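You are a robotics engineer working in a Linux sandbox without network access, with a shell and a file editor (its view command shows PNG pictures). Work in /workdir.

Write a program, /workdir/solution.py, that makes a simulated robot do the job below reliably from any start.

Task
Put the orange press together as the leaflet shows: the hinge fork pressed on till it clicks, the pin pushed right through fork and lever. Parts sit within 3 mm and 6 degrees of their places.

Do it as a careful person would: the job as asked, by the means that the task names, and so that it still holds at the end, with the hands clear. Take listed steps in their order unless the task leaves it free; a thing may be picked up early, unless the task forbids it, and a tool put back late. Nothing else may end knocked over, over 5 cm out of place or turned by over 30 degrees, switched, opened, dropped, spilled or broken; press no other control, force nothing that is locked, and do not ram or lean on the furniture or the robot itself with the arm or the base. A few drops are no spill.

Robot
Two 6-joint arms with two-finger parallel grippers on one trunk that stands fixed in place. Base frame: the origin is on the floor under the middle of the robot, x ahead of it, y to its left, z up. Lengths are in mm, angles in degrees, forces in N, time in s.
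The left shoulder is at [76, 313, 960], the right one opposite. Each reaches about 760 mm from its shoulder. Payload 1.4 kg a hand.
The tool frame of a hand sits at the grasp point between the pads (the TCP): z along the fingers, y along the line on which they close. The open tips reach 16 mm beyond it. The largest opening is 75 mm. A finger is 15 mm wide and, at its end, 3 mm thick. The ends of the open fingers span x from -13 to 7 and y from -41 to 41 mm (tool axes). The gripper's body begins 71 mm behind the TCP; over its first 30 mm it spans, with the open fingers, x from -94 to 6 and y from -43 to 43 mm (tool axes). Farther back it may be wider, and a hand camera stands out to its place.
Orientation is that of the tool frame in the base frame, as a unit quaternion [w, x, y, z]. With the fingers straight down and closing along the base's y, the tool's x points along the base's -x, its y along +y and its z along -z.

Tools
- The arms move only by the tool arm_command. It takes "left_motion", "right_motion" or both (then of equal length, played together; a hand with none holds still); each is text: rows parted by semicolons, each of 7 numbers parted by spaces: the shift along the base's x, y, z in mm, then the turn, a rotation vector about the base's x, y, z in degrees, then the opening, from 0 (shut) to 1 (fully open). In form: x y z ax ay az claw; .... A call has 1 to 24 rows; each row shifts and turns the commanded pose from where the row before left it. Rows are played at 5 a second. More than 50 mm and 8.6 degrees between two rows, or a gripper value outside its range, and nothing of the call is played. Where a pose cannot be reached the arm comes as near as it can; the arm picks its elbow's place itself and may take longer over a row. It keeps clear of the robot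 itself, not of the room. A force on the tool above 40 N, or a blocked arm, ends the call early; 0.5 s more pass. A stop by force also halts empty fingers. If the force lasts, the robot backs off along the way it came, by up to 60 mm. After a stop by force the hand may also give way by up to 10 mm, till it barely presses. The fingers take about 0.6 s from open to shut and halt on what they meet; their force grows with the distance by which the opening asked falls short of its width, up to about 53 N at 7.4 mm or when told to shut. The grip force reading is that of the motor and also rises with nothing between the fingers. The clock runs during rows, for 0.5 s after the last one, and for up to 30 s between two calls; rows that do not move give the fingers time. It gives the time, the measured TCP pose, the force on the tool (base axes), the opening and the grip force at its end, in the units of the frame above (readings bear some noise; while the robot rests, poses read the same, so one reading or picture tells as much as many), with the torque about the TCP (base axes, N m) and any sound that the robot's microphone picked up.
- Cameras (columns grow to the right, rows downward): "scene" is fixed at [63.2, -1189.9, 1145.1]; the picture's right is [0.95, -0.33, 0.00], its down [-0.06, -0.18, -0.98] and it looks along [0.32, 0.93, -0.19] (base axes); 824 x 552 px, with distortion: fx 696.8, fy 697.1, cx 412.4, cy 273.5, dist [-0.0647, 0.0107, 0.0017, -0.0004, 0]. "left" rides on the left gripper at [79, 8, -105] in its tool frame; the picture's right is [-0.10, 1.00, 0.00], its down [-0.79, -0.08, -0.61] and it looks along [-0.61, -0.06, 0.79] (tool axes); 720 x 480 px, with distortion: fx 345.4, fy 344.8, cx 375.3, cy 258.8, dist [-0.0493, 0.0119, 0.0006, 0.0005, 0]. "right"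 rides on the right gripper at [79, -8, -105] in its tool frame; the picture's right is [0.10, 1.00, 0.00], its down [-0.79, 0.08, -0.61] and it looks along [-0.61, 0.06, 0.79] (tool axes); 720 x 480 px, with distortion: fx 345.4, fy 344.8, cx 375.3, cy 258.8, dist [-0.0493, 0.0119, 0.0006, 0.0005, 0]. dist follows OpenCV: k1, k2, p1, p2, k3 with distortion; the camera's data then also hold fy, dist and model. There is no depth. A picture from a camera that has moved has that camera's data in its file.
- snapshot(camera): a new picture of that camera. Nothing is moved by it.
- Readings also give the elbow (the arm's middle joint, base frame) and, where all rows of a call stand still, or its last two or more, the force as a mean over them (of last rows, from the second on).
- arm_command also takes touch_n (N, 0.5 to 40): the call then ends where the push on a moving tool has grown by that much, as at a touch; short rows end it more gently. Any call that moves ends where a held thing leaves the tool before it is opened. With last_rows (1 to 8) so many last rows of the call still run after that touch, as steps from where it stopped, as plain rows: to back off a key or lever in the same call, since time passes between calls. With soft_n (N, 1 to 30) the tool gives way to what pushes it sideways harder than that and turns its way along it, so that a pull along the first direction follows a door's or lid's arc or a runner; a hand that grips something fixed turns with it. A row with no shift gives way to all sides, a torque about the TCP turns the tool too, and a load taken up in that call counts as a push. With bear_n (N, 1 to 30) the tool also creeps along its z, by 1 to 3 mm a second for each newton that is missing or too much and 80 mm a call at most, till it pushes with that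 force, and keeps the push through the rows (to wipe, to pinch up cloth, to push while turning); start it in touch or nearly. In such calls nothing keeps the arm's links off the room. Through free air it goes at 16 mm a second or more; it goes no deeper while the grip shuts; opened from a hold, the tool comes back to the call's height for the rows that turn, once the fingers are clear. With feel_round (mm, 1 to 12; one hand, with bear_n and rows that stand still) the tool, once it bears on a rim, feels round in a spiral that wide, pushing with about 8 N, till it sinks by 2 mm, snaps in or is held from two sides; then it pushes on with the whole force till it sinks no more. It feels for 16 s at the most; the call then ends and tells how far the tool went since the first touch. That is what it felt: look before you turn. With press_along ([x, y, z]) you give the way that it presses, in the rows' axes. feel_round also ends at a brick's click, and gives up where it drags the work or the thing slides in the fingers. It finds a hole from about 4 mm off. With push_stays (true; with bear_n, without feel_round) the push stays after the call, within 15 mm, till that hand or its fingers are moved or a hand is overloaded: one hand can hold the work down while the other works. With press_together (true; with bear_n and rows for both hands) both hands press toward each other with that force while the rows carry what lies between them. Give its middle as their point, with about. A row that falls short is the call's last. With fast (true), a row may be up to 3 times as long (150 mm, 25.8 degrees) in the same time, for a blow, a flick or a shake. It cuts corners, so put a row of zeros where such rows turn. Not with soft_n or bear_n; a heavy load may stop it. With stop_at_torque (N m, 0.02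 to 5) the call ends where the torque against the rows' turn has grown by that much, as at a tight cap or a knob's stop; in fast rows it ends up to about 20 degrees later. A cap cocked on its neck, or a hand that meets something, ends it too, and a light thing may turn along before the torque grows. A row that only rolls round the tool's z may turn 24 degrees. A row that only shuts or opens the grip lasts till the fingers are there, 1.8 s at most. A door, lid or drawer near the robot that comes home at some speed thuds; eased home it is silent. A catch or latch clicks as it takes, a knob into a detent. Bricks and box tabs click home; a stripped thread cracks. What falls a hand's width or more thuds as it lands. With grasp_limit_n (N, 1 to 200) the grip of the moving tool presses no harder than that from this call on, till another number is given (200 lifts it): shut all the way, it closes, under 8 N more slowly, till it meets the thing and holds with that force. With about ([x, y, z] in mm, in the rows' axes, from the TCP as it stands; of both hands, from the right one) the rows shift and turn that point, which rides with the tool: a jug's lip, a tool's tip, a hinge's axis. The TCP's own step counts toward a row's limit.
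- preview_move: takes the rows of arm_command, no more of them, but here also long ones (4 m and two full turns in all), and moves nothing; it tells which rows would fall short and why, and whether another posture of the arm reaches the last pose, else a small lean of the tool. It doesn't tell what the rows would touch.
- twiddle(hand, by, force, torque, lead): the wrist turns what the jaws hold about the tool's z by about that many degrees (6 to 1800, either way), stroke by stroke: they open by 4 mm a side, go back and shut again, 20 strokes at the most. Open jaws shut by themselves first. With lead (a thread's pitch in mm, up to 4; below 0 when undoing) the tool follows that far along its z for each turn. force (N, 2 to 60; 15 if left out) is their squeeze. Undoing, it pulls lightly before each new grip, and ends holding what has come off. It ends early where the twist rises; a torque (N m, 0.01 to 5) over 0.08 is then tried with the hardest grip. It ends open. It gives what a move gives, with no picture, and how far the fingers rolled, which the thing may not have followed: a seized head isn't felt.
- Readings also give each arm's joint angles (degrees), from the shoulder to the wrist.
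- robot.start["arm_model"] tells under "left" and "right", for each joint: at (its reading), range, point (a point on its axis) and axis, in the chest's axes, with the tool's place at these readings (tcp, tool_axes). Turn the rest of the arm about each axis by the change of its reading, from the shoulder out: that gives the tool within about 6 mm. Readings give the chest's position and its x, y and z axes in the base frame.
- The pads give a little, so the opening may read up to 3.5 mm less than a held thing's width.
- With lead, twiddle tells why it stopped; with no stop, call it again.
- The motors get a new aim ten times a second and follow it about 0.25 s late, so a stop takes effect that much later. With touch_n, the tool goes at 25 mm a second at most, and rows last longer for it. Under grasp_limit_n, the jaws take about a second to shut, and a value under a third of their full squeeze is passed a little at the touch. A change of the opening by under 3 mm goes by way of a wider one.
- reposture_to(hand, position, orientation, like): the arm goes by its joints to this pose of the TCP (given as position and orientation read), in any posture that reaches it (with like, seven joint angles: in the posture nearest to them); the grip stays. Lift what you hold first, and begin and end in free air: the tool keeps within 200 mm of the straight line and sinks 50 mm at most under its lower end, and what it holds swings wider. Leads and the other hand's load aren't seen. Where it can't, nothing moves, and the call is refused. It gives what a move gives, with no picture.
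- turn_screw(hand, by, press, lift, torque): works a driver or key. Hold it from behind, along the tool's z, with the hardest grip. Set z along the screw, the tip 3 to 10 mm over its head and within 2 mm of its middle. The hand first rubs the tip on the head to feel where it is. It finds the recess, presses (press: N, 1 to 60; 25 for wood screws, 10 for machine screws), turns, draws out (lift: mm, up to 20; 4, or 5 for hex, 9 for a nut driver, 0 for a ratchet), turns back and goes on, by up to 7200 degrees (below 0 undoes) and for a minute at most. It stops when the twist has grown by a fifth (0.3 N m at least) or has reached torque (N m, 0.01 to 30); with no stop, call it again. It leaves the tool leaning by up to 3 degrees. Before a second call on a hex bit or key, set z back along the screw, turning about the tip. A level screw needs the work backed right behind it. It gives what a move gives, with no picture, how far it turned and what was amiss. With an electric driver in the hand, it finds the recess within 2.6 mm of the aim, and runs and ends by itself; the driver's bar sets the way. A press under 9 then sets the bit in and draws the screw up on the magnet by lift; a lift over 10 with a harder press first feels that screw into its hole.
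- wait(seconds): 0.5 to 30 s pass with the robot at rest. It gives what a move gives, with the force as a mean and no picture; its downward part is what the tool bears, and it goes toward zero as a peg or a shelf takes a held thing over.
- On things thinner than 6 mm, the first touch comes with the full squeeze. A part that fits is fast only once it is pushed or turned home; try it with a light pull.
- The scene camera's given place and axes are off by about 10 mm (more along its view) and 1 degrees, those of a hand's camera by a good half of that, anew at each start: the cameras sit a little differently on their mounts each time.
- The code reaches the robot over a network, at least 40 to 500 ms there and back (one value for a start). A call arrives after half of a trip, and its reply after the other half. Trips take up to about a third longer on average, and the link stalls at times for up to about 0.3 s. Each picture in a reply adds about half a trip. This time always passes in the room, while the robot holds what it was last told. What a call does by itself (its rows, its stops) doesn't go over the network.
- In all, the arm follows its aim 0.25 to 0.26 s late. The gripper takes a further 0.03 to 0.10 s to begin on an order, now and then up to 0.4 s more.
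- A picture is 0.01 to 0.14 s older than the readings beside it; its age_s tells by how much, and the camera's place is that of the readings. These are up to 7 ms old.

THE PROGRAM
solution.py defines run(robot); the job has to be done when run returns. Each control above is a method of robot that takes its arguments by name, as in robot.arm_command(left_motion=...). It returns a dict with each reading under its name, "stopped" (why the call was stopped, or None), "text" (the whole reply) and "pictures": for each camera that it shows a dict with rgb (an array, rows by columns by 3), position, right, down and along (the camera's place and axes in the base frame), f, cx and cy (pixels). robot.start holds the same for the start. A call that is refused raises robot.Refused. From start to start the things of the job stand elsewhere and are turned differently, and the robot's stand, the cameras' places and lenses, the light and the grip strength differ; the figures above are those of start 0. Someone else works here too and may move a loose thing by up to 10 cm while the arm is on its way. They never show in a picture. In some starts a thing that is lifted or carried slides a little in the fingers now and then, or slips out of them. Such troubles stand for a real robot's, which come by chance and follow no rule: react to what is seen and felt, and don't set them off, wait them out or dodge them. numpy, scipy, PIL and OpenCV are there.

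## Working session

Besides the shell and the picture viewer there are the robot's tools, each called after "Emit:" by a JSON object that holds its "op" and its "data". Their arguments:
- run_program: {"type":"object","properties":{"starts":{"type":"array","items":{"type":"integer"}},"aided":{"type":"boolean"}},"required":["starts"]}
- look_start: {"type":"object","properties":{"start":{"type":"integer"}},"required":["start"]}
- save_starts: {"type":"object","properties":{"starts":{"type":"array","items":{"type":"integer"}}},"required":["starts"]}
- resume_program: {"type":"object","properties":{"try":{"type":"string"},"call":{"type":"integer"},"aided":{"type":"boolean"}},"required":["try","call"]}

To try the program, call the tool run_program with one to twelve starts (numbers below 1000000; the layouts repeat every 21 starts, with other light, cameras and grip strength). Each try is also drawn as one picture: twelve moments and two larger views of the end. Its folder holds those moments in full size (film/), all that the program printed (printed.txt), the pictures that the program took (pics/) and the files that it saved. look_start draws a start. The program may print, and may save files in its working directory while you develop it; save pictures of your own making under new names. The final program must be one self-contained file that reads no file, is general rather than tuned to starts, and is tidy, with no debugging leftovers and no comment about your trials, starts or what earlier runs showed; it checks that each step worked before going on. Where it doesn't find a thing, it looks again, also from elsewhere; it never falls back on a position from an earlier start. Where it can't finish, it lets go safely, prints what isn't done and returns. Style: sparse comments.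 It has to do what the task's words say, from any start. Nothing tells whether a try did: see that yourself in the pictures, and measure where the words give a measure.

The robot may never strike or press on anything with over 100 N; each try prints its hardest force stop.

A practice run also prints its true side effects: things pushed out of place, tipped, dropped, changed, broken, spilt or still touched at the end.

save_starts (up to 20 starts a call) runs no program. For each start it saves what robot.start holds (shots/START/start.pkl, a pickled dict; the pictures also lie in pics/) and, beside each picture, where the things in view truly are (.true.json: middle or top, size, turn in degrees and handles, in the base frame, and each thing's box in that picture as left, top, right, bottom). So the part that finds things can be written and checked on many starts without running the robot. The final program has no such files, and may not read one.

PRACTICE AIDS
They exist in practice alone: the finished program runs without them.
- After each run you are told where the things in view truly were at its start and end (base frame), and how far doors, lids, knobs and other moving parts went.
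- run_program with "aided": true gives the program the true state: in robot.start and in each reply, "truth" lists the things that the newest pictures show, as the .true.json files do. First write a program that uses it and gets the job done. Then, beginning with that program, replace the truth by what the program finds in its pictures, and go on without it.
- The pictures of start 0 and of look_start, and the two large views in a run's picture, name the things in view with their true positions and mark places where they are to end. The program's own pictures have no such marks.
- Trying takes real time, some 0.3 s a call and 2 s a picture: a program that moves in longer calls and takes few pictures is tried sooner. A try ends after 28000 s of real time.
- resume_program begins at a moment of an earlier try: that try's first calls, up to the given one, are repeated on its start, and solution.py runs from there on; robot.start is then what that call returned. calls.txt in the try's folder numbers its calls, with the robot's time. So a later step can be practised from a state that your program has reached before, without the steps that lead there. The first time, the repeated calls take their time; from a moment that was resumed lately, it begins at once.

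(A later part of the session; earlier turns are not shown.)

```bash
cd /workdir; cat dev/src/c_kit.py dev/src/d_vision.py
```

```text
# ---------------------------------------------------------------- the kit and the hand
# Every part's frame has the axes of the finished press: x from ring to column, z up.

ALONG_Y = pose(np.array([[1., 0, 0], [0, 0, -1], [0, 1, 0]]))
RING_X = -79.2
EYE_Z = 42.9
HOLE_Z = 40.4


def base_shape():
    plate = rounded(np.array([[-155., -65], [30, -50], [30, 50], [-155, 65]]), (29.5, 20, 20, 29.5))
    column = [level(square(side), z) for side, z in ((18, 15), (18, 143.2), (15.5, 145))]
    return Shape(prism(plate, 3.2, 15, ORANGE, 2.2), loft(column, STEEL, .3))


def leaflet_shape():
    return Shape(moved(prism(rect(-210, 210, 0, 3), 0, 297, GREY), pose(rot(X, -27))))


def sleeve_shape():
    return Shape(prism(rounded(square(27), [3] * 4, 4), 0, 74, BLACK, .3, rounded(square(19.3), [.2] * 4, 4)))


def ring_shape():
    return Shape(prism(square(29.9), 0, 33.8, ORANGE, .7, square(18.4)),
                 prism(circle(47.5, 48, RING_X), 0, 9.6, ORANGE, .1, circle(39.5, 48, RING_X)),
                 prism(rect(RING_X + 41.5, -14, -10.9, 10.9), 0, 9.6, ORANGE))


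def funnel_shape():
    profile = [(9, 0), (9, 4), (38, 22), (38, 34.6), (46.8, 34.6), (46.8, 62), (44, 62), (44, 37.8), (36, 37.8),
               (36, 23), (6.5, 5), (6.5, 0)]
    return Shape(lathe(profile, STEEL, 48, hollow=True))


def strainer_shape():
    cone = [(19.9, 19), (18.8, 28), (15, 37), (7, 45.5), (.5, 50)]
    return Shape(prism(circle(43, 48), 0, 19, STEEL, .3), lathe(cone, STEEL, 20))


def fork_shape():
    a = np.radians(np.arange(0, 181, 15))
    cheek = np.r_[np.c_[14.8 * np.cos(a), HOLE_Z + 14.8 * np.sin(a)], [[-14.8, 24], [0, 24], [14.8, 24]]]
    hole = np.roll(circle(4, 16, 0, HOLE_Z), 2, 0)
    return Shape(prism(square(29.4), 0, 24.6, ORANGE, 1), prism(rect(16.6, 20.8, -14.8, 14.8), 12.6, 43.7, ORANGE, 1),
                 *[moved(prism(cheek, y, y + 6.25, ORANGE, .3, hole), ALONG_Y) for y in (8.75, -15)])


BAR = shift(0, 0, EYE_Z) @ pose(rot(Y, 3.2))


def lever_shape():
    dome = [(35.4, 0), (34.5, 13), (29, 26), (24.3, 36.2), (13.3, 44.6), (13.3, 47)]
    return Shape(moved(prism(circle(16.2, 24, 0, EYE_Z), -8, 8, ORANGE, .3, circle(4.1, 24, 0, EYE_Z)), ALONG_Y),
                 moved(prism(rect(-129.5, -8, -8, 8), -1.8, 13.6, ORANGE, .3), BAR),
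                 moved(prism(circle(11.6, 24, -4.4), -195.5, -128.5, BLACK, 2.4), BAR @ pose(rot(Y, 90))),
                 lathe(dome, ORANGE, 32, -79))


def pin_shape():
    lay = pose(rot(X, -90))
    return Shape(moved(prism(circle(10.4, 6), -22, 0, GOLD, .3), lay),
                 moved(lathe([(4, 0), (4, 35), (3, 36)], STEEL, 20), lay))


def blade(z, outer):
    z, outer = [16, -10.7, -25] + z, [3, 7.6, 13.5] + outer
    back, inner = [-5.5, -28.5, -42.4, -75, -92], [0, .6, 2, 3.2, 6.4]
    return loft([level(rect(b, 7.1, i, o), h) for h, b, i, o in zip(z, back, inner, outer)], BLACK, .5)


@lru_cache(maxsize=None)
def hand_shape(side, width):
    """The fingers at an opening, in the tool frame. The two hands mirror each other."""
    mirror, out = np.diag([1., -1, 1, 1]), shift(0, width / 2, 0)
    pieces = [moved(blade([-49, -63.3], [23.5, 23.6]), out), moved(blade([-53.2, -61.4], [25.3, 25.2]), mirror @ out),
              moved(prism(rect(-35, 6.2, -35.1, 24.3), -69.3, -62.3, BLACK, .5), out),
              prism(rect(-94, 3, -43, 43), -100, -72, OTHER), prism(rect(-40, -10, -43, 43), -72, -66, OTHER),
              lathe([(30, -190), (30, -100)], OTHER, 10, -44)]
    return Shape(*[moved(p, mirror) if side == 'right' else p for p in pieces])


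class Grasp:
    """The tool frame T in a part's frame, for a pinch of the given width at a point."""

    def __init__(self, point, closing, approach, width, deep=0., spare=24, cost=0.):
        R = np.c_[cross(closing, approach), closing, approach]
        self.T = pose(R, np.array(point) - R @ [1, 0, deep])
        self.width, self.open, self.cost = width, min(width + spare, 75), cost


def pinches(point, closings, width, leans=range(-60, 61, 10), **more):
    """Grasps along each closing line, with the fingers coming from above at various leans."""
    return [Grasp(point, c, turned(-Z, c, np.radians(lean)), width, **more)
            for c in np.array(closings, float) for lean in leans]


def around(step):
    return [rot(Z, a) @ Y for a in range(0, 360, step)]


class Part:
    def __init__(self, shape, seat, anchor, colour, grasps, turns=1, rests=(np.eye(4),)):
        self.shape, self.seat, self.anchor, self.colour = shape, shift(seat), np.array(anchor, float), colour
        self.grasps, self.turns = grasps, turns
        self.rests = [shift(0, 0, -apply(T, shape.V)[:, 2].min()) @ T for T in rests]


def make_kit():
    sides = (Y, -Y)
    rim = [g for c in around(20) for s in (1, -1) for g in pinches(c * 45.4 + 53 * Z, [s * c], 3, deep=8, spare=22)]
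    bar = [g for x in (-60, -85, -110) for g in pinches(apply(BAR, [x, 0, 6]), sides, 16, deep=9, cost=abs(x + 85) / 50)]
    handle = [Grasp(apply(BAR, [-142, 0, 4.4]), rot(X, roll) @ g.T[:3, 1], rot(X, roll) @ g.T[:3, 2], 23, 2, cost=2)
              for g in pinches(Z, sides, 23, range(-30, 31, 15)) for roll in range(-60, 61, 10)]
    return {
        'sleeve': Part(sleeve_shape(), (0, 0, 15), (0, 0, 40), BLACK, pinches((0, 0, 62), around(90), 27, deep=2), 4),
        'ring': Part(ring_shape(), (0, 0, 89), (0, 0, 20), ORANGE,
                     pinches((0, 0, 20), sides, 30, deep=2) + pinches((0, 0, 25), (X, -X), 30, deep=7, spare=20, cost=.5)),
        'funnel': Part(funnel_shape(), (RING_X, 0, 64), (0, 0, 55), GREY, rim, 0),
        'strainer': Part(strainer_shape(), (RING_X, 0, 101.5), (0, 0, 20), GREY,
                         pinches((0, 0, 26), around(20), 39, deep=11, spare=18), 0),
        'fork': Part(fork_shape(), (0, 0, 123), (0, 0, 25), ORANGE,
                     pinches((0, 0, 30), sides, 30, deep=2) + pinches((3, 0, 30), (X, -X), 35.5, deep=2, cost=.5)),
        'lever': Part(lever_shape(), (0, 0, 123 + HOLE_Z - EYE_Z), (-79, 0, 25), ORANGE, bar + handle),
        'pin': Part(pin_shape(), (0, -15, 123 + HOLE_Z), (0, -11, 0), GOLD, pinches((0, -12, 0), (X, -X), 20, deep=10)),
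    }


# ---------------------------------------------------------------- pictures

def ramp(x, low, high):
    return np.clip((x - low) / (high - low), 0, 1)


def sample(image, uv, border=cv2.BORDER_REPLICATE):
    uv = uv.astype(np.float32)
    return cv2.remap(image, uv[..., 0], uv[..., 1], cv2.INTER_LINEAR, borderMode=border)


class Body:
    def __init__(self, shape, T, rims_only=False):
        self.shape, self.T, self.rims_only = shape, T, rims_only


class View:
    """A picture with the pose T of its camera and the fingers that stand in it."""

    def __init__(self, picture, T, white=np.ones(3), hand=None):
        self.rgb, self.T, self.white, self.hand = picture['rgb'], T, white, hand
        self.f = np.array([picture['f'], picture.get('fy', picture['f'])])
        self.c = np.array([picture['cx'], picture['cy']])
        self.dist = np.array(picture.get('dist', np.zeros(5)), float)
        self.size = np.array(self.rgb.shape[1::-1])

    def pixel(self, P):
        """Pixels of points given in the camera's frame."""
        xy = np.clip(P[..., :2] / np.maximum(P[..., 2:], 1e-3), -2, 2)
        k1, k2, p1, p2 = self.dist[:4]
        x, y, r = xy[..., 0], xy[..., 1], dot(xy, xy)
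        skewed = np.stack([2 * p1 * x * y + p2 * (r + 2 * x * x), p1 * (r + 2 * y * y) + 2 * p2 * x * y], -1)
        return (xy * (1 + k1 * r + k2 * r * r)[..., None] + skewed) * self.f + self.c

    def project(self, P):
        return self.pixel(apply(inv(self.T), P))

    def rays(self, uv):
        K = np.array([[self.f[0], 0, self.c[0]], [0, self.f[1], self.c[1]], [0, 0, 1]])
        xy = cv2.undistortPoints(np.array(uv, float).reshape(-1, 1, 2), K, self.dist)[:, 0]
        return np.c_[xy, np.ones(len(xy))]

    def onto(self, uv, z):
        d = self.rays(uv) @ self.T[:3, :3].T
        return self.T[:3, 3] + d * (z - self.T[2, 3]) / np.minimum(d[:, 2:], -1e-3)

    def inside(self, uv, margin=3):
        return ((uv >= margin) & (uv < self.size - 1 - margin)).all(-1)

    def occluders(self, bodies):
        return list(bodies) + ([Body(self.hand.shape, self.T @ self.hand.T)] if self.hand else [])

    @cached_property
    def image(self):
        return cv2.GaussianBlur(self.rgb.astype(np.float32), (0, 0), .6)

    @cached_property
    def classes(self):
        """For each pixel, how much it looks like each of the parts' colours."""
        r, g, b = np.moveaxis(self.image / self.white.astype(np.float32) + 2, -1, 0)
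        bright = np.percentile(r[::8, ::8], 80)
        hue = (g - b) / np.maximum(r - b, 1)
        orange = ramp(g / r, .8, .66) * ramp(hue, .56, .44)
        gold = ramp(b / r, .56, .42) * ramp(hue, .48, .58)
        grey = ramp(b / r, .82, .95)
        black = ramp(r, .62 * bright, .42 * bright) * np.maximum(ramp(b / r, .6, .8), ramp(r, 45, 25) * ramp(g / r, .6, .75))
        return np.stack([orange, black, gold, grey], -1).astype(np.float32)

    @cached_property
    def masks(self):
        return cv2.split(self.classes)

    @cached_property
    def ridges(self):
        """Edge strength, from 0 to 1, across each of 8 directions."""
        image = np.sqrt(self.image + 8)
        gx, gy = cv2.Scharr(image, -1, 1, 0) / 32, cv2.Scharr(image, -1, 0, 1) / 32
        xx, xy, yy = dot(gx, gx), dot(gx, gy), dot(gy, gy)
        strength = np.sqrt(xx + yy)
        strength *= strength / (strength + .3) / (cv2.dilate(strength, np.ones((3, 3))) + 1e-3)
        angle = np.arctan2(2 * xy, xx - yy)
        return [cv2.GaussianBlur(cv2.dilate(strength * np.maximum(np.cos(angle - k * np.pi / 4), 0) ** 2, np.ones((3, 3))), (0, 0), 1.2)
                for k in range(8)]


def cast(view, bodies, rays):
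    """Depth, body index and face of the first hit along rays in the camera's frame."""
    depth, who, face = np.full(len(rays), 1e6), np.full(len(rays), -1), np.zeros(len(rays), int)
    for k, body in enumerate(bodies):
        s, M = body.shape, inv(view.T) @ body.T
        c = apply(M, s.middle)
        near = np.flatnonzero(norm(cross(unit(rays), c), axis=1) < s.radius)
        front = np.flatnonzero(s.N @ inv(M)[:3, 3] - s.level > .01)
        if not len(near) or not len(front):
            continue
        tri = apply(M, s.V)[s.F[front]]
        if (tri[..., 2] > 1).all():
            xy, span = tri[..., :2] / tri[..., 2:], rays[near, :2]
            keep = ((xy.max(1) > span.min(0)) & (xy.min(1) < span.max(0))).all(1)
            tri, front = tri[keep], front[keep]
        if not len(front):
            continue
        planes = cross(tri[:, [1, 2, 0]], tri[:, [2, 0, 1]])
        planes = (planes / dot(planes[:, 0], tri[:, 0])[:, None, None]).transpose(1, 2, 0)
        a, b, c = rays[near].astype(np.float32) @ planes.astype(np.float32)
        closeness = (a + b + c) * (np.minimum(np.minimum(a, b), c) >= 0)
        best = closeness.argmax(1)
        d = 1 / np.maximum(closeness[np.arange(len(near)), best], 1e-6)
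        hit = d < depth[near] - 1e-2
        depth[near[hit]], who[near[hit]], face[near[hit]] = d[hit], k, front[best[hit]]
    return depth, who, face


class Outline:
    """Points on the edges of a body that a view can see, with the colours on both sides."""

    def __init__(self, view, body, others=(), step=3.5, most=400, margin=3):
        self.view, self.body = view, body
        s, M = body.shape, inv(view.T) @ body.T
        eye = inv(M)[:3, 3]
        facing = (s.N @ eye > s.level)[s.sides]
        rim = (facing[:, 0] != facing[:, 1]) & s.convex
        V = apply(M, s.V)
        e = np.flatnonzero((rim | facing.all(1) & s.crease) & (V[s.E][..., 2] > 20).all(1))
        length = norm(np.diff(view.pixel(V)[s.E[e]], axis=1)[:, 0], axis=1)
        at = np.arange(.5, length.sum(), max(step, length.sum() / most / 1.5))
        k = np.searchsorted(np.cumsum(length), at)
        e, t = e[k], ((np.cumsum(length)[k] - at) / length[k])[:, None]
        P = s.V[s.E[e, 0]] * t + s.V[s.E[e, 1]] * (1 - t)
        n1, n2 = s.N[s.sides[e]].transpose(1, 0, 2)
        out = unit(cross(s.along[e], P - eye))
        out *= np.sign(dot(out, n1 + n2))[:, None]
        round_off = np.where(rim[e, None], out, unit(n1 + n2)) - (n1 + n2) / np.maximum(1 + dot(n1, n2), .5)[:, None]
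        C = apply(M, P)
        keep = view.inside(view.pixel(C), margin)
        e, t, P, C, out, round_off = [a[keep] for a in (e, t, P, C, out, round_off)]
        aside = out @ M[:3, :3].T * (2.5 * C[:, 2:] / view.f[0])
        probes = np.vstack([C, C - aside, C + aside, C - 2.5 * aside, C + 2.5 * aside])
        bodies = [body] + [b for b in view.occluders(others) if b is not body]
        depth, who, face = [a.reshape(5, -1) for a in cast(view, bodies, probes / probes[:, 2:])]
        keep = (depth[0] > C[:, 2] - .7) & ~((who > 0) & (depth < C[:, 2] - 4))[1:].any(0)
        colour, normal = np.zeros(who.shape, int), np.zeros(who.shape + (3,))
        for k, b in enumerate(bodies):
            colour[who == k], normal[who == k] = b.shape.colour[face[who == k]], b.shape.N[face[who == k]] @ b.T[:3, :3].T
        alike = (colour[1] == colour[2]) & (dot(normal[1], normal[2]) > .93) & (np.abs(depth[1] - depth[2]) < 12)
        keep &= ~alike & (who[1] == 0) & (rim[e] | (who[2] == 0)) & (colour[1] != OTHER)
        if body.rims_only:
            keep &= who[2] != 0
        self.edge, self.t, self.rim = e[keep], t[keep], rim[e[keep]]
        self.P, self.out = (P + round_off * s.bevel[e, None])[keep], out[keep]
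        self.inner, self.outer = colour[1, keep], colour[2, keep]
        self.blur = (s.bevel[e] * view.f[0] / C[:, 2] * np.where(rim[e], .1, .6))[keep]

    def place(self):
        """Camera-frame points, their pixels, and the pixel directions across their edges."""
        M = inv(self.view.T) @ self.body.T
        C = apply(M, self.P)
        uv = self.view.pixel(C)
        along = unit(self.view.pixel(C + self.body.shape.along[self.edge] @ M[:3, :3].T * .1) - uv)
        across = along[:, ::-1] * [1, -1]
        return C, uv, across * np.sign(dot(across, self.view.pixel(C + self.out @ M[:3, :3].T * .1) - uv))[:, None]

    def rate(self, uv):
        """How well the picture bears out each row of pixel places for these points."""
        across, weight = self.place()[2], np.where(self.rim, 1., .5)
        sector = np.rint(np.arctan2(across[:, 1], across[:, 0]) * 8 / np.pi).astype(int) % 8
        looks = [(self.view.ridges[k], sector == k, 0, 1) for k in range(8)]
        for colour in set(self.inner) & set(PAINTED):
            mask, own = self.view.masks[colour - 1], self.inner == colour
            looks += [(mask, own, -3, .5), (mask, own & (self.outer != colour), 3, -.5)]
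        return sum((gain * sample(image, uv[:, pick] + aside * across[pick], cv2.BORDER_CONSTANT) @ weight[pick]
                    for image, pick, aside, gain in looks if pick.any()), np.zeros(len(uv)))

    def match(self, reach):
        """Looks across each edge point for the picture's edge, up to reach pixels away."""
        _, uv, across = self.place()
        if not len(uv):
            self.target, self.across, self.weight = uv, across, np.zeros(0)
            return
        s = np.arange(-np.ceil(reach) - 3, np.ceil(reach) + 3.1, .5)
        line = uv[:, None] + across[:, None] * s[:, None]
        along = across[:, None, ::-1] * [1, -1]
        profile = sum(sample(self.view.image, line + along * k) for k in (-1.2, 0, 1.2)) / 3
        change = profile[:, 7:-5] - profile[:, 5:-7]
        slope = norm(change, axis=-1) + 1.5 * norm(change - dot(change, unit(profile[:, 6:-6]))[..., None] * unit(profile[:, 6:-6]), axis=-1)
        rows = np.arange(len(uv))
        classes = np.dstack([np.zeros(line.shape[:2]), sample(self.view.classes, line)])
        own = classes[rows, :, np.minimum(self.inner, GREY)]
        painted = np.isin(self.inner, PAINTED)[:, None]
        agree = np.where(painted, .1 + own[:, 2:-10], 1) * np.where(painted & (self.inner != self.outer)[:, None], 1.3 - own[:, 10:-2], 1)
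        contrast = slope / (slope + 3 + .06 * norm(profile[:, 6:-6], axis=-1))
        s = s[6:-6]
        peak = np.zeros(slope.shape, bool)
        peak[:, 1:-1] = (slope[:, 1:-1] > slope[:, :-2]) & (slope[:, 1:-1] >= slope[:, 2:])
        k = np.clip((peak * contrast * agree * np.exp(-(s / reach) ** 2)).argmax(1), 1, len(s) - 2)
        a, b, c = slope[rows, k - 1], slope[rows, k], slope[rows, k + 1]
        offset = s[k] + .25 * np.clip((a - c) / np.minimum(a - 2 * b + c, -1e-6), -1, 1)
        self.target, self.across = uv + across * offset[:, None], across
        self.weight = peak[rows, k] * ramp(contrast[rows, k], .1, .55) * np.minimum(agree[rows, k], 1)

    def misses(self):
        return dot(self.view.pixel(apply(inv(self.view.T) @ self.body.T, self.P)) - self.target, self.across)

    def support(self):
        """The share of the edge points that lie on edges in the picture."""
        return np.mean(self.weight * np.exp(-(self.misses() / (1.5 + self.blur)) ** 2)) if len(self.P) else 0.

    def slopes(self):
        """How the misses change with a nudge of the body and with one of the camera."""
        W = apply(self.body.T, self.P)
        C = apply(inv(self.view.T), W)
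        g = np.c_[self.across * self.view.f / C[:, 2:], -dot(self.across * self.view.f, C[:, :2]) / C[:, 2] ** 2]
        g = g @ self.view.T[:3, :3].T
        return np.c_[g, cross(W - self.body.T[:3, 3], g)], -np.c_[g, cross(W - self.view.T[:3, 3], g)]


class Tie:
    """A prior: the pose of b in the frame of a (or of the room) is T, to within sigma (mm, degrees)."""

    def __init__(self, b, mm, degrees, a=None, T=None):
        self.a, self.b = a, b
        self.T = self.relative() if T is None else T
        self.W = np.diag(1 / np.r_[np.ones(3) * mm, np.ones(3) * np.radians(degrees)])

    def relative(self):
        return self.b.T if self.a is None else inv(self.a.T) @ self.b.T

    def terms(self):
        miss = self.W @ gap(self.T, self.relative())
        if self.a is None:
            return miss, [(self.b, self.W)]
        J = self.W @ np.kron(np.eye(2), self.a.T[:3, :3].T)
        lever = np.eye(6)
        lever[:3, 3:] = -skew(self.b.T[:3, 3] - self.a.T[:3, 3])
        return miss, [(self.b, J), (self.a, -J @ lever)]


def fit(pairs, ties, others=(), reaches=(8, 5, 3, 2, 2)):
    """Moves the tied views and bodies until, in each pair, the body's edges lie on those in the picture."""
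    free = list({id(t.b): t.b for t in ties}.values())
    at = {id(v): slice(6 * k, 6 * k + 6) for k, v in enumerate(free)}
    for n, reach in enumerate(reaches):
        if n % 2 == 0 and (n == 0 or n < len(reaches) - 1):
            outlines = [Outline(v, b, others) for v, b in pairs]
        for o in outlines:
            o.match(reach)
        for _ in range(3):
            terms = [t.terms() for t in ties]
            for o in outlines:
                miss, scale = o.misses(), np.hypot(np.where(o.rim, 1., 1.5), o.blur)
                w = (np.sqrt(o.weight / (1 + (miss / (.25 * reach * scale)) ** 2) ** 2) / scale / max(1, reach / 2))[:, None]
                terms.append((w[:, 0] * miss, list(zip((o.body, o.view), (w * J for J in o.slopes())))))
            H, g = 1e-9 * np.eye(6 * len(free)), np.zeros(6 * len(free))
            for miss, slopes in terms:
                slopes = [(at[id(v)], J) for v, J in slopes if id(v) in at]
                for i, A in slopes:
                    g[i] += A.T @ miss
                    for j, B in slopes:
                        H[i, j] += A.T @ B
            step = -np.linalg.solve(H, g)
            for v in free:
                v.T = nudge(v.T, step[at[id(v)]])
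    return outlines, np.linalg.inv(H)


def slide(outlines, reach, pull=.15):
    """The pixel shift that best lays the outlines of one view on its picture, and its score."""
    d = np.arange(-reach, reach + 1, 2.)
    shifts = np.stack(np.meshgrid(d, d), -1).reshape(-1, 2)
    score = sum(o.rate(o.place()[1] + shifts[:, None]) for o in outlines) * (1 - pull * norm(shifts, axis=1) / reach)
    return shifts[score.argmax()], score.max() / max(sum(len(o.P) for o in outlines), 30)
```

```bash
cd /workdir; cat dev/src/e_arm.py; cat dev/dbg.py; cat solution.py | head -150
```

```text
# ---------------------------------------------------------------- arms

class Arm:
    """One arm. 'Read' poses and joints are the motors'; all others are corrected by what the camera has seen."""

    # Joint offsets, sag of four joints per metre of lever, shoulder shift, tool nudge.
    PRIOR = np.r_[np.zeros(6), np.radians([0, 0, 8, 0]), np.zeros(9)]
    SPREAD = np.r_[np.radians([1.2, 1.2, 1.2, 2.5, 2.5, 2.5, 1.5, 1.5, 5, 4]), [1.] * 3, [.8] * 3, np.radians([.3] * 3)]

    def __init__(self, robot, side):
        self.robot, self.side, self.sign = robot, side, 1 if side == 'left' else -1
        start = robot.start
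        model = start['arm_model'][side]
        live = [k for k, axis in enumerate(model['axis']) if any(axis)]
        chest = pose(rigid(np.transpose(start['chest axes'])), start['chest position'])
        self.home, self.range = np.radians(model['at'])[live], np.radians(model['range'])[live]
        self.point, self.axis = apply(chest, model['point'])[live], unit(np.array(model['axis'])[live] @ chest[:3, :3].T)
        self.flange = chest @ pose(rigid(np.transpose(model['tool_axes'])), model['tcp'])
        self.wrist = self.point[4] + self.axis[4] * (self.axis[4] @ (self.point[5] - self.point[4]))
        self.errors, self.bias = self.PRIOR.copy(), np.eye(4)
        self.note(start)
        self.command, self.opening = self.read.copy(), self.width
        picture = start['pictures'][side]
        self.mount = self.drawn_mount = inv(self.read) @ camera_pose(picture)
        fingers = picture['rgb'][-50:].reshape(-1, 3).astype(float)
        white = np.median(fingers[fingers.sum(1) < np.percentile(fingers.sum(1), 70)], 0)
        self.white = (white + 1) / (white[0] + 1)

    def chain(self, q):
        """Tool poses, joint points and joint axes for rows of joint angles."""
        q = np.atleast_2d(q)
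        R, t, points, axes = np.tile(np.eye(3), (len(q), 1, 1)), np.zeros((len(q), 3)), [], []
        for p, a, angle in zip(self.point, self.axis, (q - self.home).T):
            points.append(R @ p + t)
            axes.append(R @ a)
            K, angle = skew(a), angle[:, None, None]
            R = R @ (np.eye(3) + np.sin(angle) * K + (1 - np.cos(angle)) * (K @ K))
            t = points[-1] - R @ p
        T = np.tile(np.eye(4), (len(q), 1, 1))
        T[:, :3, :3], T[:, :3, 3] = R, t
        return T @ self.flange, np.stack(points, 1), np.stack(axes, 1)

    def solve(self, T):
        """Joint angles, elbow up, for tool poses; NaN where they are too far."""
        T = np.reshape(T, (-1, 4, 4))
        P, A, n = self.point, self.axis, self.axis[1]
        x0, z0 = self.flange[:3, 0], self.flange[:3, 2]
        wrist = T[:, :3, :3] @ apply(inv(self.flange), self.wrist) + T[:, :3, 3]
        swing = angle_about(A[0], self.wrist - P[0], wrist - P[0])
        wrist, x, z = [turned(v, A[0], -swing) for v in (wrist - P[0], T[:, :3, 0], T[:, :3, 2])]
        pitch = angle_about(n, z0, z)
        span = wrist + P[0] - turned(self.wrist - P[3], n, pitch) - P[1]
        upper, fore = P[2] - P[1], P[3] - P[2]
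        bend = (dot(span, span) - upper @ upper - fore @ fore) / (2 * norm(upper) * norm(fore))
        elbow = np.arccos(np.where(np.abs(bend) < 1, bend, np.nan)) - angle_about(n, upper, fore)
        shoulder = angle_about(n, upper + turned(fore, n, elbow), span)
        x, z = turned(x, n, -pitch), turned(z, n, -pitch)
        yaw = angle_about(A[4], z0, z)
        roll = angle_about(A[5], x0, turned(x, A[4], -yaw))
        q = self.home + np.c_[swing, shoulder, elbow, pitch - shoulder - elbow, yaw, roll]
        middle = self.range.mean(1)
        return (q - middle + np.pi) % (2 * np.pi) - np.pi + middle

    def slack(self, q):
        """Degrees left to the nearest joint limit or to a stretched elbow."""
        room = np.degrees(np.minimum(q - self.range[:, 0], self.range[:, 1] - q))
        return np.nan_to_num((room - [0, 0, 24, 0, 12, 0]).min(-1), nan=-90)

    def offsets(self, q, errors):
        T, points, axes = self.chain(q)
        hand = T[:, :3, :3] @ [-44, 0, -120] + T[:, :3, 3]
        lever = dot(axes, cross(hand[:, None] - points, -Z)) / 1000
        return errors[:6] + lever * np.r_[0, errors[6:10], 0]

    def tools(self, q, errors=None):
        """Where the tool is at these read joint angles."""
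        e = self.errors if errors is None else errors
        return shift(e[10:13]) @ self.chain(q + self.offsets(q, e))[0] @ nudge(np.eye(4), e[13:]) @ self.bias

    def joints(self, T):
        """The read joint angles that bring the tool to these poses."""
        e = self.errors
        q = self.solve(shift(-e[10:13]) @ T @ inv(nudge(np.eye(4), e[13:]) @ self.bias))
        return q - self.offsets(q - e[:6], e)

    @property
    def q(self):
        return self.solve(self.read)[0]

    @property
    def tool(self):
        return self.tools(self.q)[0]

    def note(self, reply):
        quaternion = np.roll(reply[self.side + '_orientation'], -1)
        self.read = pose(Rotation.from_quat(quaternion).as_matrix(), reply[self.side + '_position'])
        self.width, self.force = reply[self.side + '_gripper_width'], np.array(reply[self.side + '_wrist_force'])
        self.reply = reply

    def play(self, Q, rest=1, **options):
        """Commands these read joint angles, a row each. Returns why the arm stopped early, if it did."""
        rows, last = [], self.command
        for T in list(self.chain(Q)[0]) if len(Q) else []:
            d = gap(last, T)
            n = int(max(norm(d[:3]) / 48, np.degrees(norm(d[3:])) / 8.4)) + 1
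            rows += [np.r_[d[:3], np.degrees(d[3:])] / n] * n
            last = T
        rows += [np.zeros(6)] * rest
        for k in range(0, len(rows), 24):
            text = ';'.join(' '.join('%.3f' % v for v in (*row, self.opening / 75)) for row in rows[k:k + 24])
            self.note(self.robot.arm_command(**{self.side + '_motion': text}, **options))
            if self.reply['stopped']:
                self.command = self.read.copy()
                return self.reply['stopped']
        self.command = last

    def grip(self, opening, **options):
        self.opening = float(np.clip(opening, 0, 75))
        return self.play([], 2, **options)

    def look(self):
        picture = self.robot.snapshot(camera=self.side)['pictures'][self.side]
        self.read = camera_pose(picture) @ inv(self.drawn_mount)
        view = View(picture, self.tool @ self.mount, self.white, Body(self.fingers, inv(self.mount)))
        view.arm, view.q = self, self.q
        return view

    @property
    def fingers(self):
        return hand_shape(self.side, round(self.width))

    def trust(self, view):
        """Takes the camera pose that a fit gave the view as the truth near this posture."""
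        self.bias = self.bias @ inv(self.tools(view.q)[0]) @ view.T @ inv(self.mount)

    def find_mount(self, views):
        """Places the camera on the hand by the outlines of the fingers."""
        hands = [Body(v.hand.shape, np.eye(4), rims_only=True) for v in views]
        for v in views:
            v.T, v.hand = self.drawn_mount, None
        d = np.arange(-16.5, 17, 1.5)
        shifts = np.stack(np.meshgrid(d, d, d), -1).reshape(-1, 3)
        outlines = [Outline(v, hand, step=8) for v, hand in zip(views, hands)]
        score = sum(o.rate(o.view.project(o.P - shifts[:, None])) for o in outlines)
        for v in views:
            v.T = shift(shifts[score.argmax()]) @ v.T
        ties = [Tie(views[0], 6, .5, T=self.drawn_mount)] + [Tie(v, .02, .01, views[0]) for v in views[1:]]
        fit(list(zip(views, hands)), ties)
        self.mount = views[0].T
        for v, hand in zip(views, hands):
            v.T, v.hand = self.tools(v.q)[0] @ self.mount, Body(hand.shape, inv(self.mount))

    def spheres(self, q, width):
        """Centres and radii that fill the hand and the forearm, for rows of joint angles."""
        T, points, axes = self.chain(q + self.errors[:6])
        local, radii = hand_spheres(self.side, round(width))
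        limb = [points[:, 2] + (points[:, 3] - points[:, 2]) * t for t in np.linspace(0, 1, 7)]
        limb += [points[:, 4], (points[:, 3] + points[:, 4]) / 2 - (points[:, 4] - points[:, 5]) * 0]
        centres = np.concatenate([local @ T[:, :3, :3].transpose(0, 2, 1) + T[:, None, :3, 3], np.stack(limb, 1)], 1)
        return centres, np.r_[radii, [36] * 6, 42, 48, 40]


@lru_cache(maxsize=None)
def hand_spheres(side, width):
    skin = hand_shape(side, width).cloud(7)
    skin = skin[skin[:, 2] > -70]
    skin = skin[(skin[:, 2] > -15) | (np.arange(len(skin)) % 3 == 0)]
    y = 8 if side == 'left' else -8
    balls = [(x, y, -85, 18) for x in (-78, -44, -10) for y in (-28, 0, 28)]
    balls += [(-44, 0, z, 36) for z in (-110, -135, -160)] + [(x, y, -112, 9) for x in (10, 30, 50)] + [(85, y, -112, 20)]
    balls = np.array(balls, float)
    return np.r_[skin, balls[:, :3]], np.r_[np.zeros(len(skin)), balls[:, 3]]


def camera_pose(picture):
    return pose(rigid(np.c_[picture['right'], picture['down'], picture['along']]), picture['position'])


def calibrate(arms, sightings, base):
    """Finds the arms' errors and the place of the base from views of it. Returns each view's misfit."""
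    def unpack(x):
        errors = {arm: Arm.PRIOR + Arm.SPREAD * e for arm, e in zip(arms, x[4:].reshape(len(arms), -1))}
        return nudge(base.T, np.r_[x[:3], 0, 0, x[3] / 100]), errors

    def misfits(x):
        T, errors = unpack(x)
        return np.array([W @ gap(T, view.arm.tools(view.q, errors[view.arm])[0] @ view.arm.mount @ seen)
                         for view, seen, W in sightings])

    def residuals(x):
        misses = misfits(x)
        return np.r_[(misses / (1 + dot(misses, misses)[:, None] / 40) ** .25).ravel(), x[4:]]

    x = np.r_[np.zeros(4), np.concatenate([(arm.errors - Arm.PRIOR) / Arm.SPREAD for arm in arms])]
    x = least_squares(residuals, x, max_nfev=12, ftol=1e-4).x
    misses = norm(misfits(x), axis=1)
    base.T, errors = unpack(x)
    for arm in arms:
        arm.errors = errors[arm]
    return misses
import pickle, glob, json, time, sys
np.set_printoptions(precision=2, suppress=True, linewidth=170)
def picT(p):
    U, _, Vt = np.linalg.svd(np.c_[p['right'], p['down'], p['along']])
    return pose(U @ Vt, p['position'])
def draw(view, outlines, zoom=3, size=None, pad=15, flip=True, text=''):
    uv = np.vstack([o.place()[1] for o in outlines] + [np.zeros((0, 2))])
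    if not len(uv): return np.zeros((size or 100, size or 100, 3), np.uint8)
    c = (uv.min(0) + uv.max(0)) / 2; half = (uv.max(0) - uv.min(0)).max() / 2 + pad
    if size: zoom = size / 2 / half
    n = size or int(2 * half * zoom)
    sg = -1 if flip else 1
    A = np.array([[sg * zoom, 0, n / 2 - sg * zoom * c[0]], [0, sg * zoom, n / 2 - sg * zoom * c[1]]])
    im = cv2.warpAffine(np.ascontiguousarray(view.rgb[..., ::-1]), A, (n, n), flags=cv2.INTER_CUBIC)
    for o in outlines:
        p = o.place()[1] @ A[:, :2].T + A[:, 2]
        w = o.weight * np.exp(-(o.misses() / 1.5) ** 2) if hasattr(o, 'weight') else np.ones(len(p))
        for q, k in zip(p, w):
            cv2.circle(im, tuple(np.rint(q * 16).astype(int)), 14, (0, 255, 0) if k > .3 else (255, 0, 255), -1, cv2.LINE_AA, 4)
    cv2.putText(im, text, (4, 16), 0, .5, (255, 0, 0), 2)
    return im
def sheet(ims, cols, fn='/tmp/a.png'):
    ims = list(ims)
    while len(ims) % cols: ims.append(ims[0] * 0)
    cv2.imwrite(fn, np.vstack([np.hstack(ims[i:i + cols]) for i in range(0, len(ims), cols)]))
import numpy as np, cv2
from scipy.spatial.transform import Rotation as Rot

def rotv(v):
    return cv2.Rodrigues(np.asarray(v, float).reshape(3))[0]
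def logr(R):
    return Rot.from_matrix(R).as_rotvec()
def rx(d): return rotv([np.radians(d), 0, 0])
def ry(d): return rotv([0, np.radians(d), 0])
def rz(d): return rotv([0, 0, np.radians(d)])
def pose(R=np.eye(3), p=(0, 0, 0)):
    T = np.eye(4); T[:3, :3] = R; T[:3, 3] = p
    return T
def inv(T):
    return pose(T[:3, :3].T, -T[:3, :3].T @ T[:3, 3])
def quat_R(q):
    return Rot.from_quat([q[1], q[2], q[3], q[0]]).as_matrix()
def R_quat(R):
    q = Rot.from_matrix(R).as_quat()
    return [float(q[3]), float(q[0]), float(q[1]), float(q[2])]
DOWN = np.diag([-1., 1., -1.])
def aim(yaw, tilt=0, roll=0):
    return rz(yaw) @ ry(-tilt) @ DOWN @ rz(roll)

class Kin:
    J = [0, 1, 3, 4, 5, 6]
    def __init__(self, start, side):
        m = start['arm_model'][side]
        C = np.array(start['chest axes'], float).T
        c = np.array(start['chest position'], float)
        self.q0 = np.radians(m['at'])[self.J]
        self.lim = np.radians(m['range'])[self.J]
        self.pt = np.array(m['point'])[self.J] @ C.T + c
        ax = np.array(m['axis'])[self.J] @ C.T
        self.ax = ax / np.linalg.norm(ax, axis=1)[:, None]
        U, _, Vt = np.linalg.svd(C @ np.array(m['tool_axes']).T)
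        self.T0 = pose(U @ Vt, C @ m['tcp'] + c)
    def fk(self, q):
        R, t = np.eye(3), np.zeros(3)
        P, A = np.zeros((6, 3)), np.zeros((6, 3))
        for i in range(6):
            P[i], A[i] = R @ self.pt[i] + t, R @ self.ax[i]
            Ri = rotv(self.ax[i] * (q[i] - self.q0[i]))
            t = t + R @ (self.pt[i] - Ri @ self.pt[i]); R = R @ Ri
        return pose(R, t) @ self.T0, P, A
    def ik(self, T, q=None):
        if q is None:
            q = self.q0.copy()
        q = q.copy()
        for _ in range(60):
            F, P, A = self.fk(q)
            e = np.r_[T[:3, 3] - F[:3, 3], 200 * logr(T[:3, :3] @ F[:3, :3].T)]
            if np.linalg.norm(e) < .2:
                return q
            Jm = np.r_[np.cross(A, F[:3, 3] - P).T, 200 * A.T]
            d = np.linalg.solve(Jm.T @ Jm + 100 * np.eye(6), Jm.T @ e)
            q = np.clip(q + d * min(1, .4 / np.abs(d).max()), self.lim[:, 0], self.lim[:, 1])
        return None
import pickle, time
np.set_printoptions(precision=1, suppress=True, linewidth=170)
class Arm:
    def __init__(s, robot, side):
        s.robot, s.side = robot, side
        s.kin = Kin(robot.start, side) if 'arm_model' in robot.start else None
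        s.take(robot.start)
        s.cmd = s.T.copy(); s.claw = 1.0
    def take(s, r):
        s.r = r
        if s.side + '_position' in r:
            s.T = pose(quat_R(r[s.side + '_orientation']), r[s.side + '_position'])
            s.q = np.radians(r[s.side + '_joint angles'])[Kin.J]
    def go(s, T, claw=None, step=40, **kw):
        if claw is not None: s.claw = claw
        d = T[:3, 3] - s.cmd[:3, 3]; w = np.degrees(logr(T[:3, :3] @ s.cmd[:3, :3].T))
        n = int(max(1, np.ceil(np.linalg.norm(d) / step), np.ceil(np.linalg.norm(w) / 8)))
        row = ' '.join('%.3f' % v for v in [*(d / n), *(w / n), s.claw])
        while n > 0:
            k = min(n, 24); n -= k
            r = s.robot.arm_command(**{s.side + '_motion': ';'.join([row] * k)}, **kw)
            s.take(r)
        s.cmd = T.copy()
        print(s.side, 't', r['time_s'], 'cmd', T[:3, 3], 'err', s.T[:3, 3] - T[:3, 3], np.degrees(logr(s.T[:3, :3] @ T[:3, :3].T)), 'F', r[s.side + '_wrist_force'], 'w', r[s.side+'_gripper_width'], r['stopped'], list(r.get('pictures', {})))
        return r
LOG = []
def snap(robot, cam, arm=None):
    r = robot.snapshot(camera=cam)
    LOG.append({'cam': cam, 'pic': r['pictures'][cam], 'T': None if arm is None else arm.T, 'q': None if arm is None else arm.q})
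    return r
def view(target, dist, yaw, tilt, up=12, roll=0):
    R = aim(yaw, tilt, roll)
    a = np.radians(37.6 - up)
    ray = R @ np.array([-np.sin(a), 0, np.cos(a)])
    c = np.array(target) - dist * ray
    return pose(R, c - R @ np.array([79, 0, -105]))
PARTS = dict(funnel=(511, 321, 771), lever=(362, 117, 774), base=(465, -48, 800))
def aimc(yaw, tilt, roll): return aim(yaw, tilt, roll)
def plan(start):
    rng = np.random.default_rng(1); out = []
    for side, n, cnt in (('right', 'base', 16), ('left', 'base', 14), ('left', 'lever', 6), ('left', 'funnel', 7)):
        K = Kin(start, side); c = np.array(PARTS[n], float); got = []
        while len(got) < cnt:
            yaw, tilt, roll = rng.uniform(-110, 110), rng.uniform(-15, 55), rng.uniform(-30, 30)
            if n != 'base': tilt = rng.uniform(0, 50)
            dist = rng.uniform(*{'base': (250, 380), 'lever': (220, 260), 'funnel': (180, 230)}[n])
            T = view(c, dist, yaw, tilt, up=rng.uniform(13, 19), roll=roll)
            pts = np.array([[0, 40, 16], [0, -40, 16], [-94, 43, -71], [-94, -43, -71], [95, 0, -90]]) @ T[:3, :3].T + T[:3, 3]
            if pts[:, 2].min() < 835: continue
            if n == 'base' and T[2, 3] < 880: continue
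            if (np.linalg.norm(pts[:, :2] - [465, -110], axis=1) < 100).any() and pts[:, 2].min() < 915: continue
            if (pts[:, 0] - (pts[:, 2] - 740) * .45 > 580)[np.abs(pts[:, 1] - 75) < 240].any(): continue
            if pts[:, 0].min() < 185: continue
            q = K.ik(T)
            if q is not None and (q - K.lim[:, 0]).min() > .15 and (K.lim[:, 1] - q).min() > .15 and q[2] > .5 and abs(q[0]) < 1.3:
                got.append((yaw, side, n, q))
        out += [g[1:] for g in sorted(got, key=lambda g: g[0])]
    return out
def goq(a, q):
    q0 = a.kin.ik(a.cmd, a.q); n = int(np.abs(q - q0).max() / .06) + 2
    Ts = [a.kin.fk(q0 + (q - q0) * t)[0] for t in np.linspace(0, 1, n + 1)]
    lift = max(0, 935 - min(T[2, 3] for T in Ts))
    for T, t in zip(Ts, np.linspace(0, 1, n + 1)): T[2, 3] += lift * min(1, 4 * t, 4 * (1 - t)) * (n > 6)
    Ts[0] = a.cmd
    rows = [' '.join('%.3f' % v for v in [*(B[:3, 3] - A[:3, 3]), *np.degrees(logr(B[:3, :3] @ A[:3, :3].T)), 1]) for A, B in zip(Ts, Ts[1:])]
    for k in range(0, len(rows), 24):
        a.take(a.robot.arm_command(**{a.side + '_motion': ';'.join(rows[k:k + 24])}, fast=True))
    a.cmd = Ts[-1]; a.take(a.robot.wait(seconds=.5))
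    e = a.T[:3, 3] - a.cmd[:3, 3]; print(a.side, e, a.r['stopped'])
    if np.linalg.norm(e) > 10: a.cmd = a.T.copy()
def run(robot):
    A = {s: Arm(robot, s) for s in ('left', 'right')}
    A['left'].go(pose(aim(0), [280, 450, 960]))
    last = 'right'
    for side, n, q in plan(robot.start):
        a = A[side]
        if side != last:
            goq(A[last], A[last].kin.ik(pose(aim(0), [280, -450, 960]))); last = side
        goq(a, q)
        snap(robot, side, a); LOG[-1]['name'] = n
    pickle.dump(LOG, open('log.pkl', 'wb'))
```

View /workdir/start0/pics/000_scene.png

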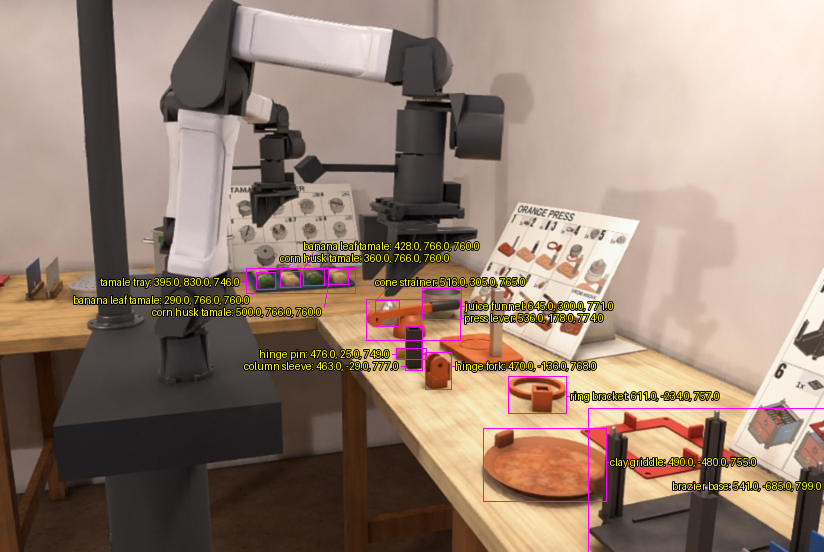

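```bash
cd /workdir; ls shots/0 shots/0/pics; cat shots/0/pics/*scene*.true.json | head -c 3000; ls runs/007_start3 runs/007_start3/pics | head -30; cat runs/007_start3/printed.txt | tail -30; head -20 runs/007_start3/calls.txt
```

```text
shots/0:
pics
start.pkl

shots/0/pics:
000_left.json
000_left.png
000_left.true.json
000_right.json
000_right.png
000_right.true.json
000_scene.json
000_scene.png
000_scene.true.json
{"time_s": 0.0, "things": [{"name": "column sleeve", "centre": [463.0, -29.0, 777.0], "size": [27.0, 27.0, 74.0], "yaw": 88.0, "tilt": 0, "foot_top_z": [740.0, 814.0], "box": [405, 326, 422, 370]}, {"name": "ring bracket", "centre": [611.0, -234.0, 757.0], "size": [142.0, 95.0, 34.0], "yaw": -114.0, "tilt": 0, "foot_top_z": [740.0, 774.0], "box": [508, 376, 566, 413]}, {"name": "juice funnel", "centre": [645.0, 300.0, 771.0], "size": [92.0, 94.0, 62.0], "yaw": -90.0, "tilt": 0, "foot_top_z": [740.0, 802.0], "box": [422, 288, 461, 319]}, {"name": "cone strainer", "centre": [516.0, 305.0, 765.0], "size": [85.0, 86.0, 50.0], "yaw": -76.0, "tilt": 0, "foot_top_z": [740.0, 790.0], "box": [375, 300, 399, 326]}, {"name": "press lever", "centre": [536.0, 178.0, 774.0], "size": [216.0, 70.0, 69.0], "yaw": -174.0, "tilt": 0, "foot_top_z": [740.0, 809.0], "box": [366, 299, 460, 340]}, {"name": "hinge pin", "centre": [476.0, 25.0, 749.0], "size": [21.0, 58.0, 18.0], "yaw": -105.0, "tilt": 0, "foot_top_z": [740.0, 758.0], "box": [396, 348, 426, 359]}, {"name": "hinge fork", "centre": [470.0, -136.0, 768.0], "size": [36.0, 30.0, 55.0], "yaw": 4.0, "tilt": 0, "foot_top_z": [740.0, 795.0], "box": [425, 352, 451, 389]}, {"name": "clay griddle", "centre": [490.0, -480.0, 755.0], "size": [166.0, 163.0, 30.0], "yaw": -70.0, "tilt": 0, "foot_top_z": [740.0, 770.0], "box": [483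, 428, 606, 501]}, {"name": "banana leaf tamale", "centre": [290.0, 766.0, 760.0], "size": [41.0, 32.0, 104.0], "yaw": 2.0, "tilt": 90, "foot_top_z": [744.0, 776.0], "box": [256, 272, 275, 289]}, {"name": "corn husk tamale", "centre": [360.0, 766.0, 760.0], "size": [41.0, 31.0, 104.0], "yaw": 1.0, "tilt": 90, "foot_top_z": [744.0, 775.0], "box": [280, 271, 300, 287]}, {"name": "banana leaf tamale", "centre": [428.0, 766.0, 760.0], "size": [41.0, 32.0, 104.0], "yaw": 2.0, "tilt": 90, "foot_top_z": [744.0, 776.0], "box": [303, 269, 324, 285]}, {"name": "corn husk tamale", "centre": [500.0, 766.0, 760.0], "size": [41.0, 31.0, 104.0], "yaw": -1.0, "tilt": 90, "foot_top_z": [744.0, 775.0], "box": [328, 268, 348, 284]}, {"name": "brazier base", "centre": [541.0, -685.0, 799.0], "size": [156.0, 183.0, 119.0], "yaw": -90.0, "tilt": 0, "foot_top_z": [740.0, 859.0], "box": [588, 408, 828, 559]}, {"name": "tamale tray", "centre": [395.0, 830.0, 746.0], "size": [285.0, 272.0, 12.0], "yaw": 0.0, "tilt": 0, "foot_top_z": [740.0, 752.0], "box": [246, 268, 355, 293]}]}runs/007_start3:
calls.txt
film
film.png
log.pkl
pics
printed.txt
solution.py

runs/007_start3/pics:
000_left.json
000_left.png
000_right.json
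000_right.png
000_scene.json
000_scene.png
005_right.json
005_right.png
008_right.json
008_right.png
012_right.json
012_right.png
016_right.json
016_right.png
020_right.json
020_right.png
024_right.json
024_right.png
028_right.json
028_right.png
right [-1.1 -0.2 -0.5] None
right [-0.5  0.7 -0.1] None
right [-0.6  0.3 -0.8] None
left [-0.2 -0.5  1.3] None
left [ 0.   0.3 -2.9] None
left [0.1 1.2 1.3] None
left [ 0.1 -1.1 -1.4] None
left [ 0.3  1.1 -0.3] None
left [-0.3  0.   1.1] None
left [-0.6  1.1  0.2] None
left [-1.   0.7  1.1] None
left [-0.4 -0.8  1.4] None
left [-0.4 -0.6  1.6] None
left [-1.5  0.1  1.1] None
left [ 0.5 -0.6  1.4] None
left [ 0.1 -0.4  2.1] None
left [ 0.4 -0.2 -2.5] None
left [-0.2  0.6  0.1] None
left [0.1 0.2 0.8] None
left [-0.   0.8  0.9] None
left [-0.5  0.6  0.4] None
left [ 0.2  1.  -0.5] None
left [-1.  -0.1  1.8] None
left [0.  0.2 1.7] None
left [ 7.7  2.  47.1] None
left [ 5.7  8.4 77.4] None
left [15.5  3.6 -2.9] None
left [ 0.3 -0.6  3.2] None
left [-0.5 -0.  -1. ] None
left [ 0.8 -0.6  2.7] None
1 2.4 s arm_command
2 7.7 s arm_command
3 8.8 s wait
4 8.8 s snapshot
5 11.0 s arm_command
6 12.1 s wait
7 12.2 s snapshot
8 14.4 s arm_command
9 15.4 s wait
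10 15.5 s snapshot
11 20.7 s arm_command
12 21.8 s wait
13 21.9 s snapshot
14 26.5 s arm_command
15 27.5 s wait
16 27.6 s snapshot
17 32.3 s arm_command
18 33.4 s wait
19 33.5 s snapshot
20 37.1 s arm_command
```

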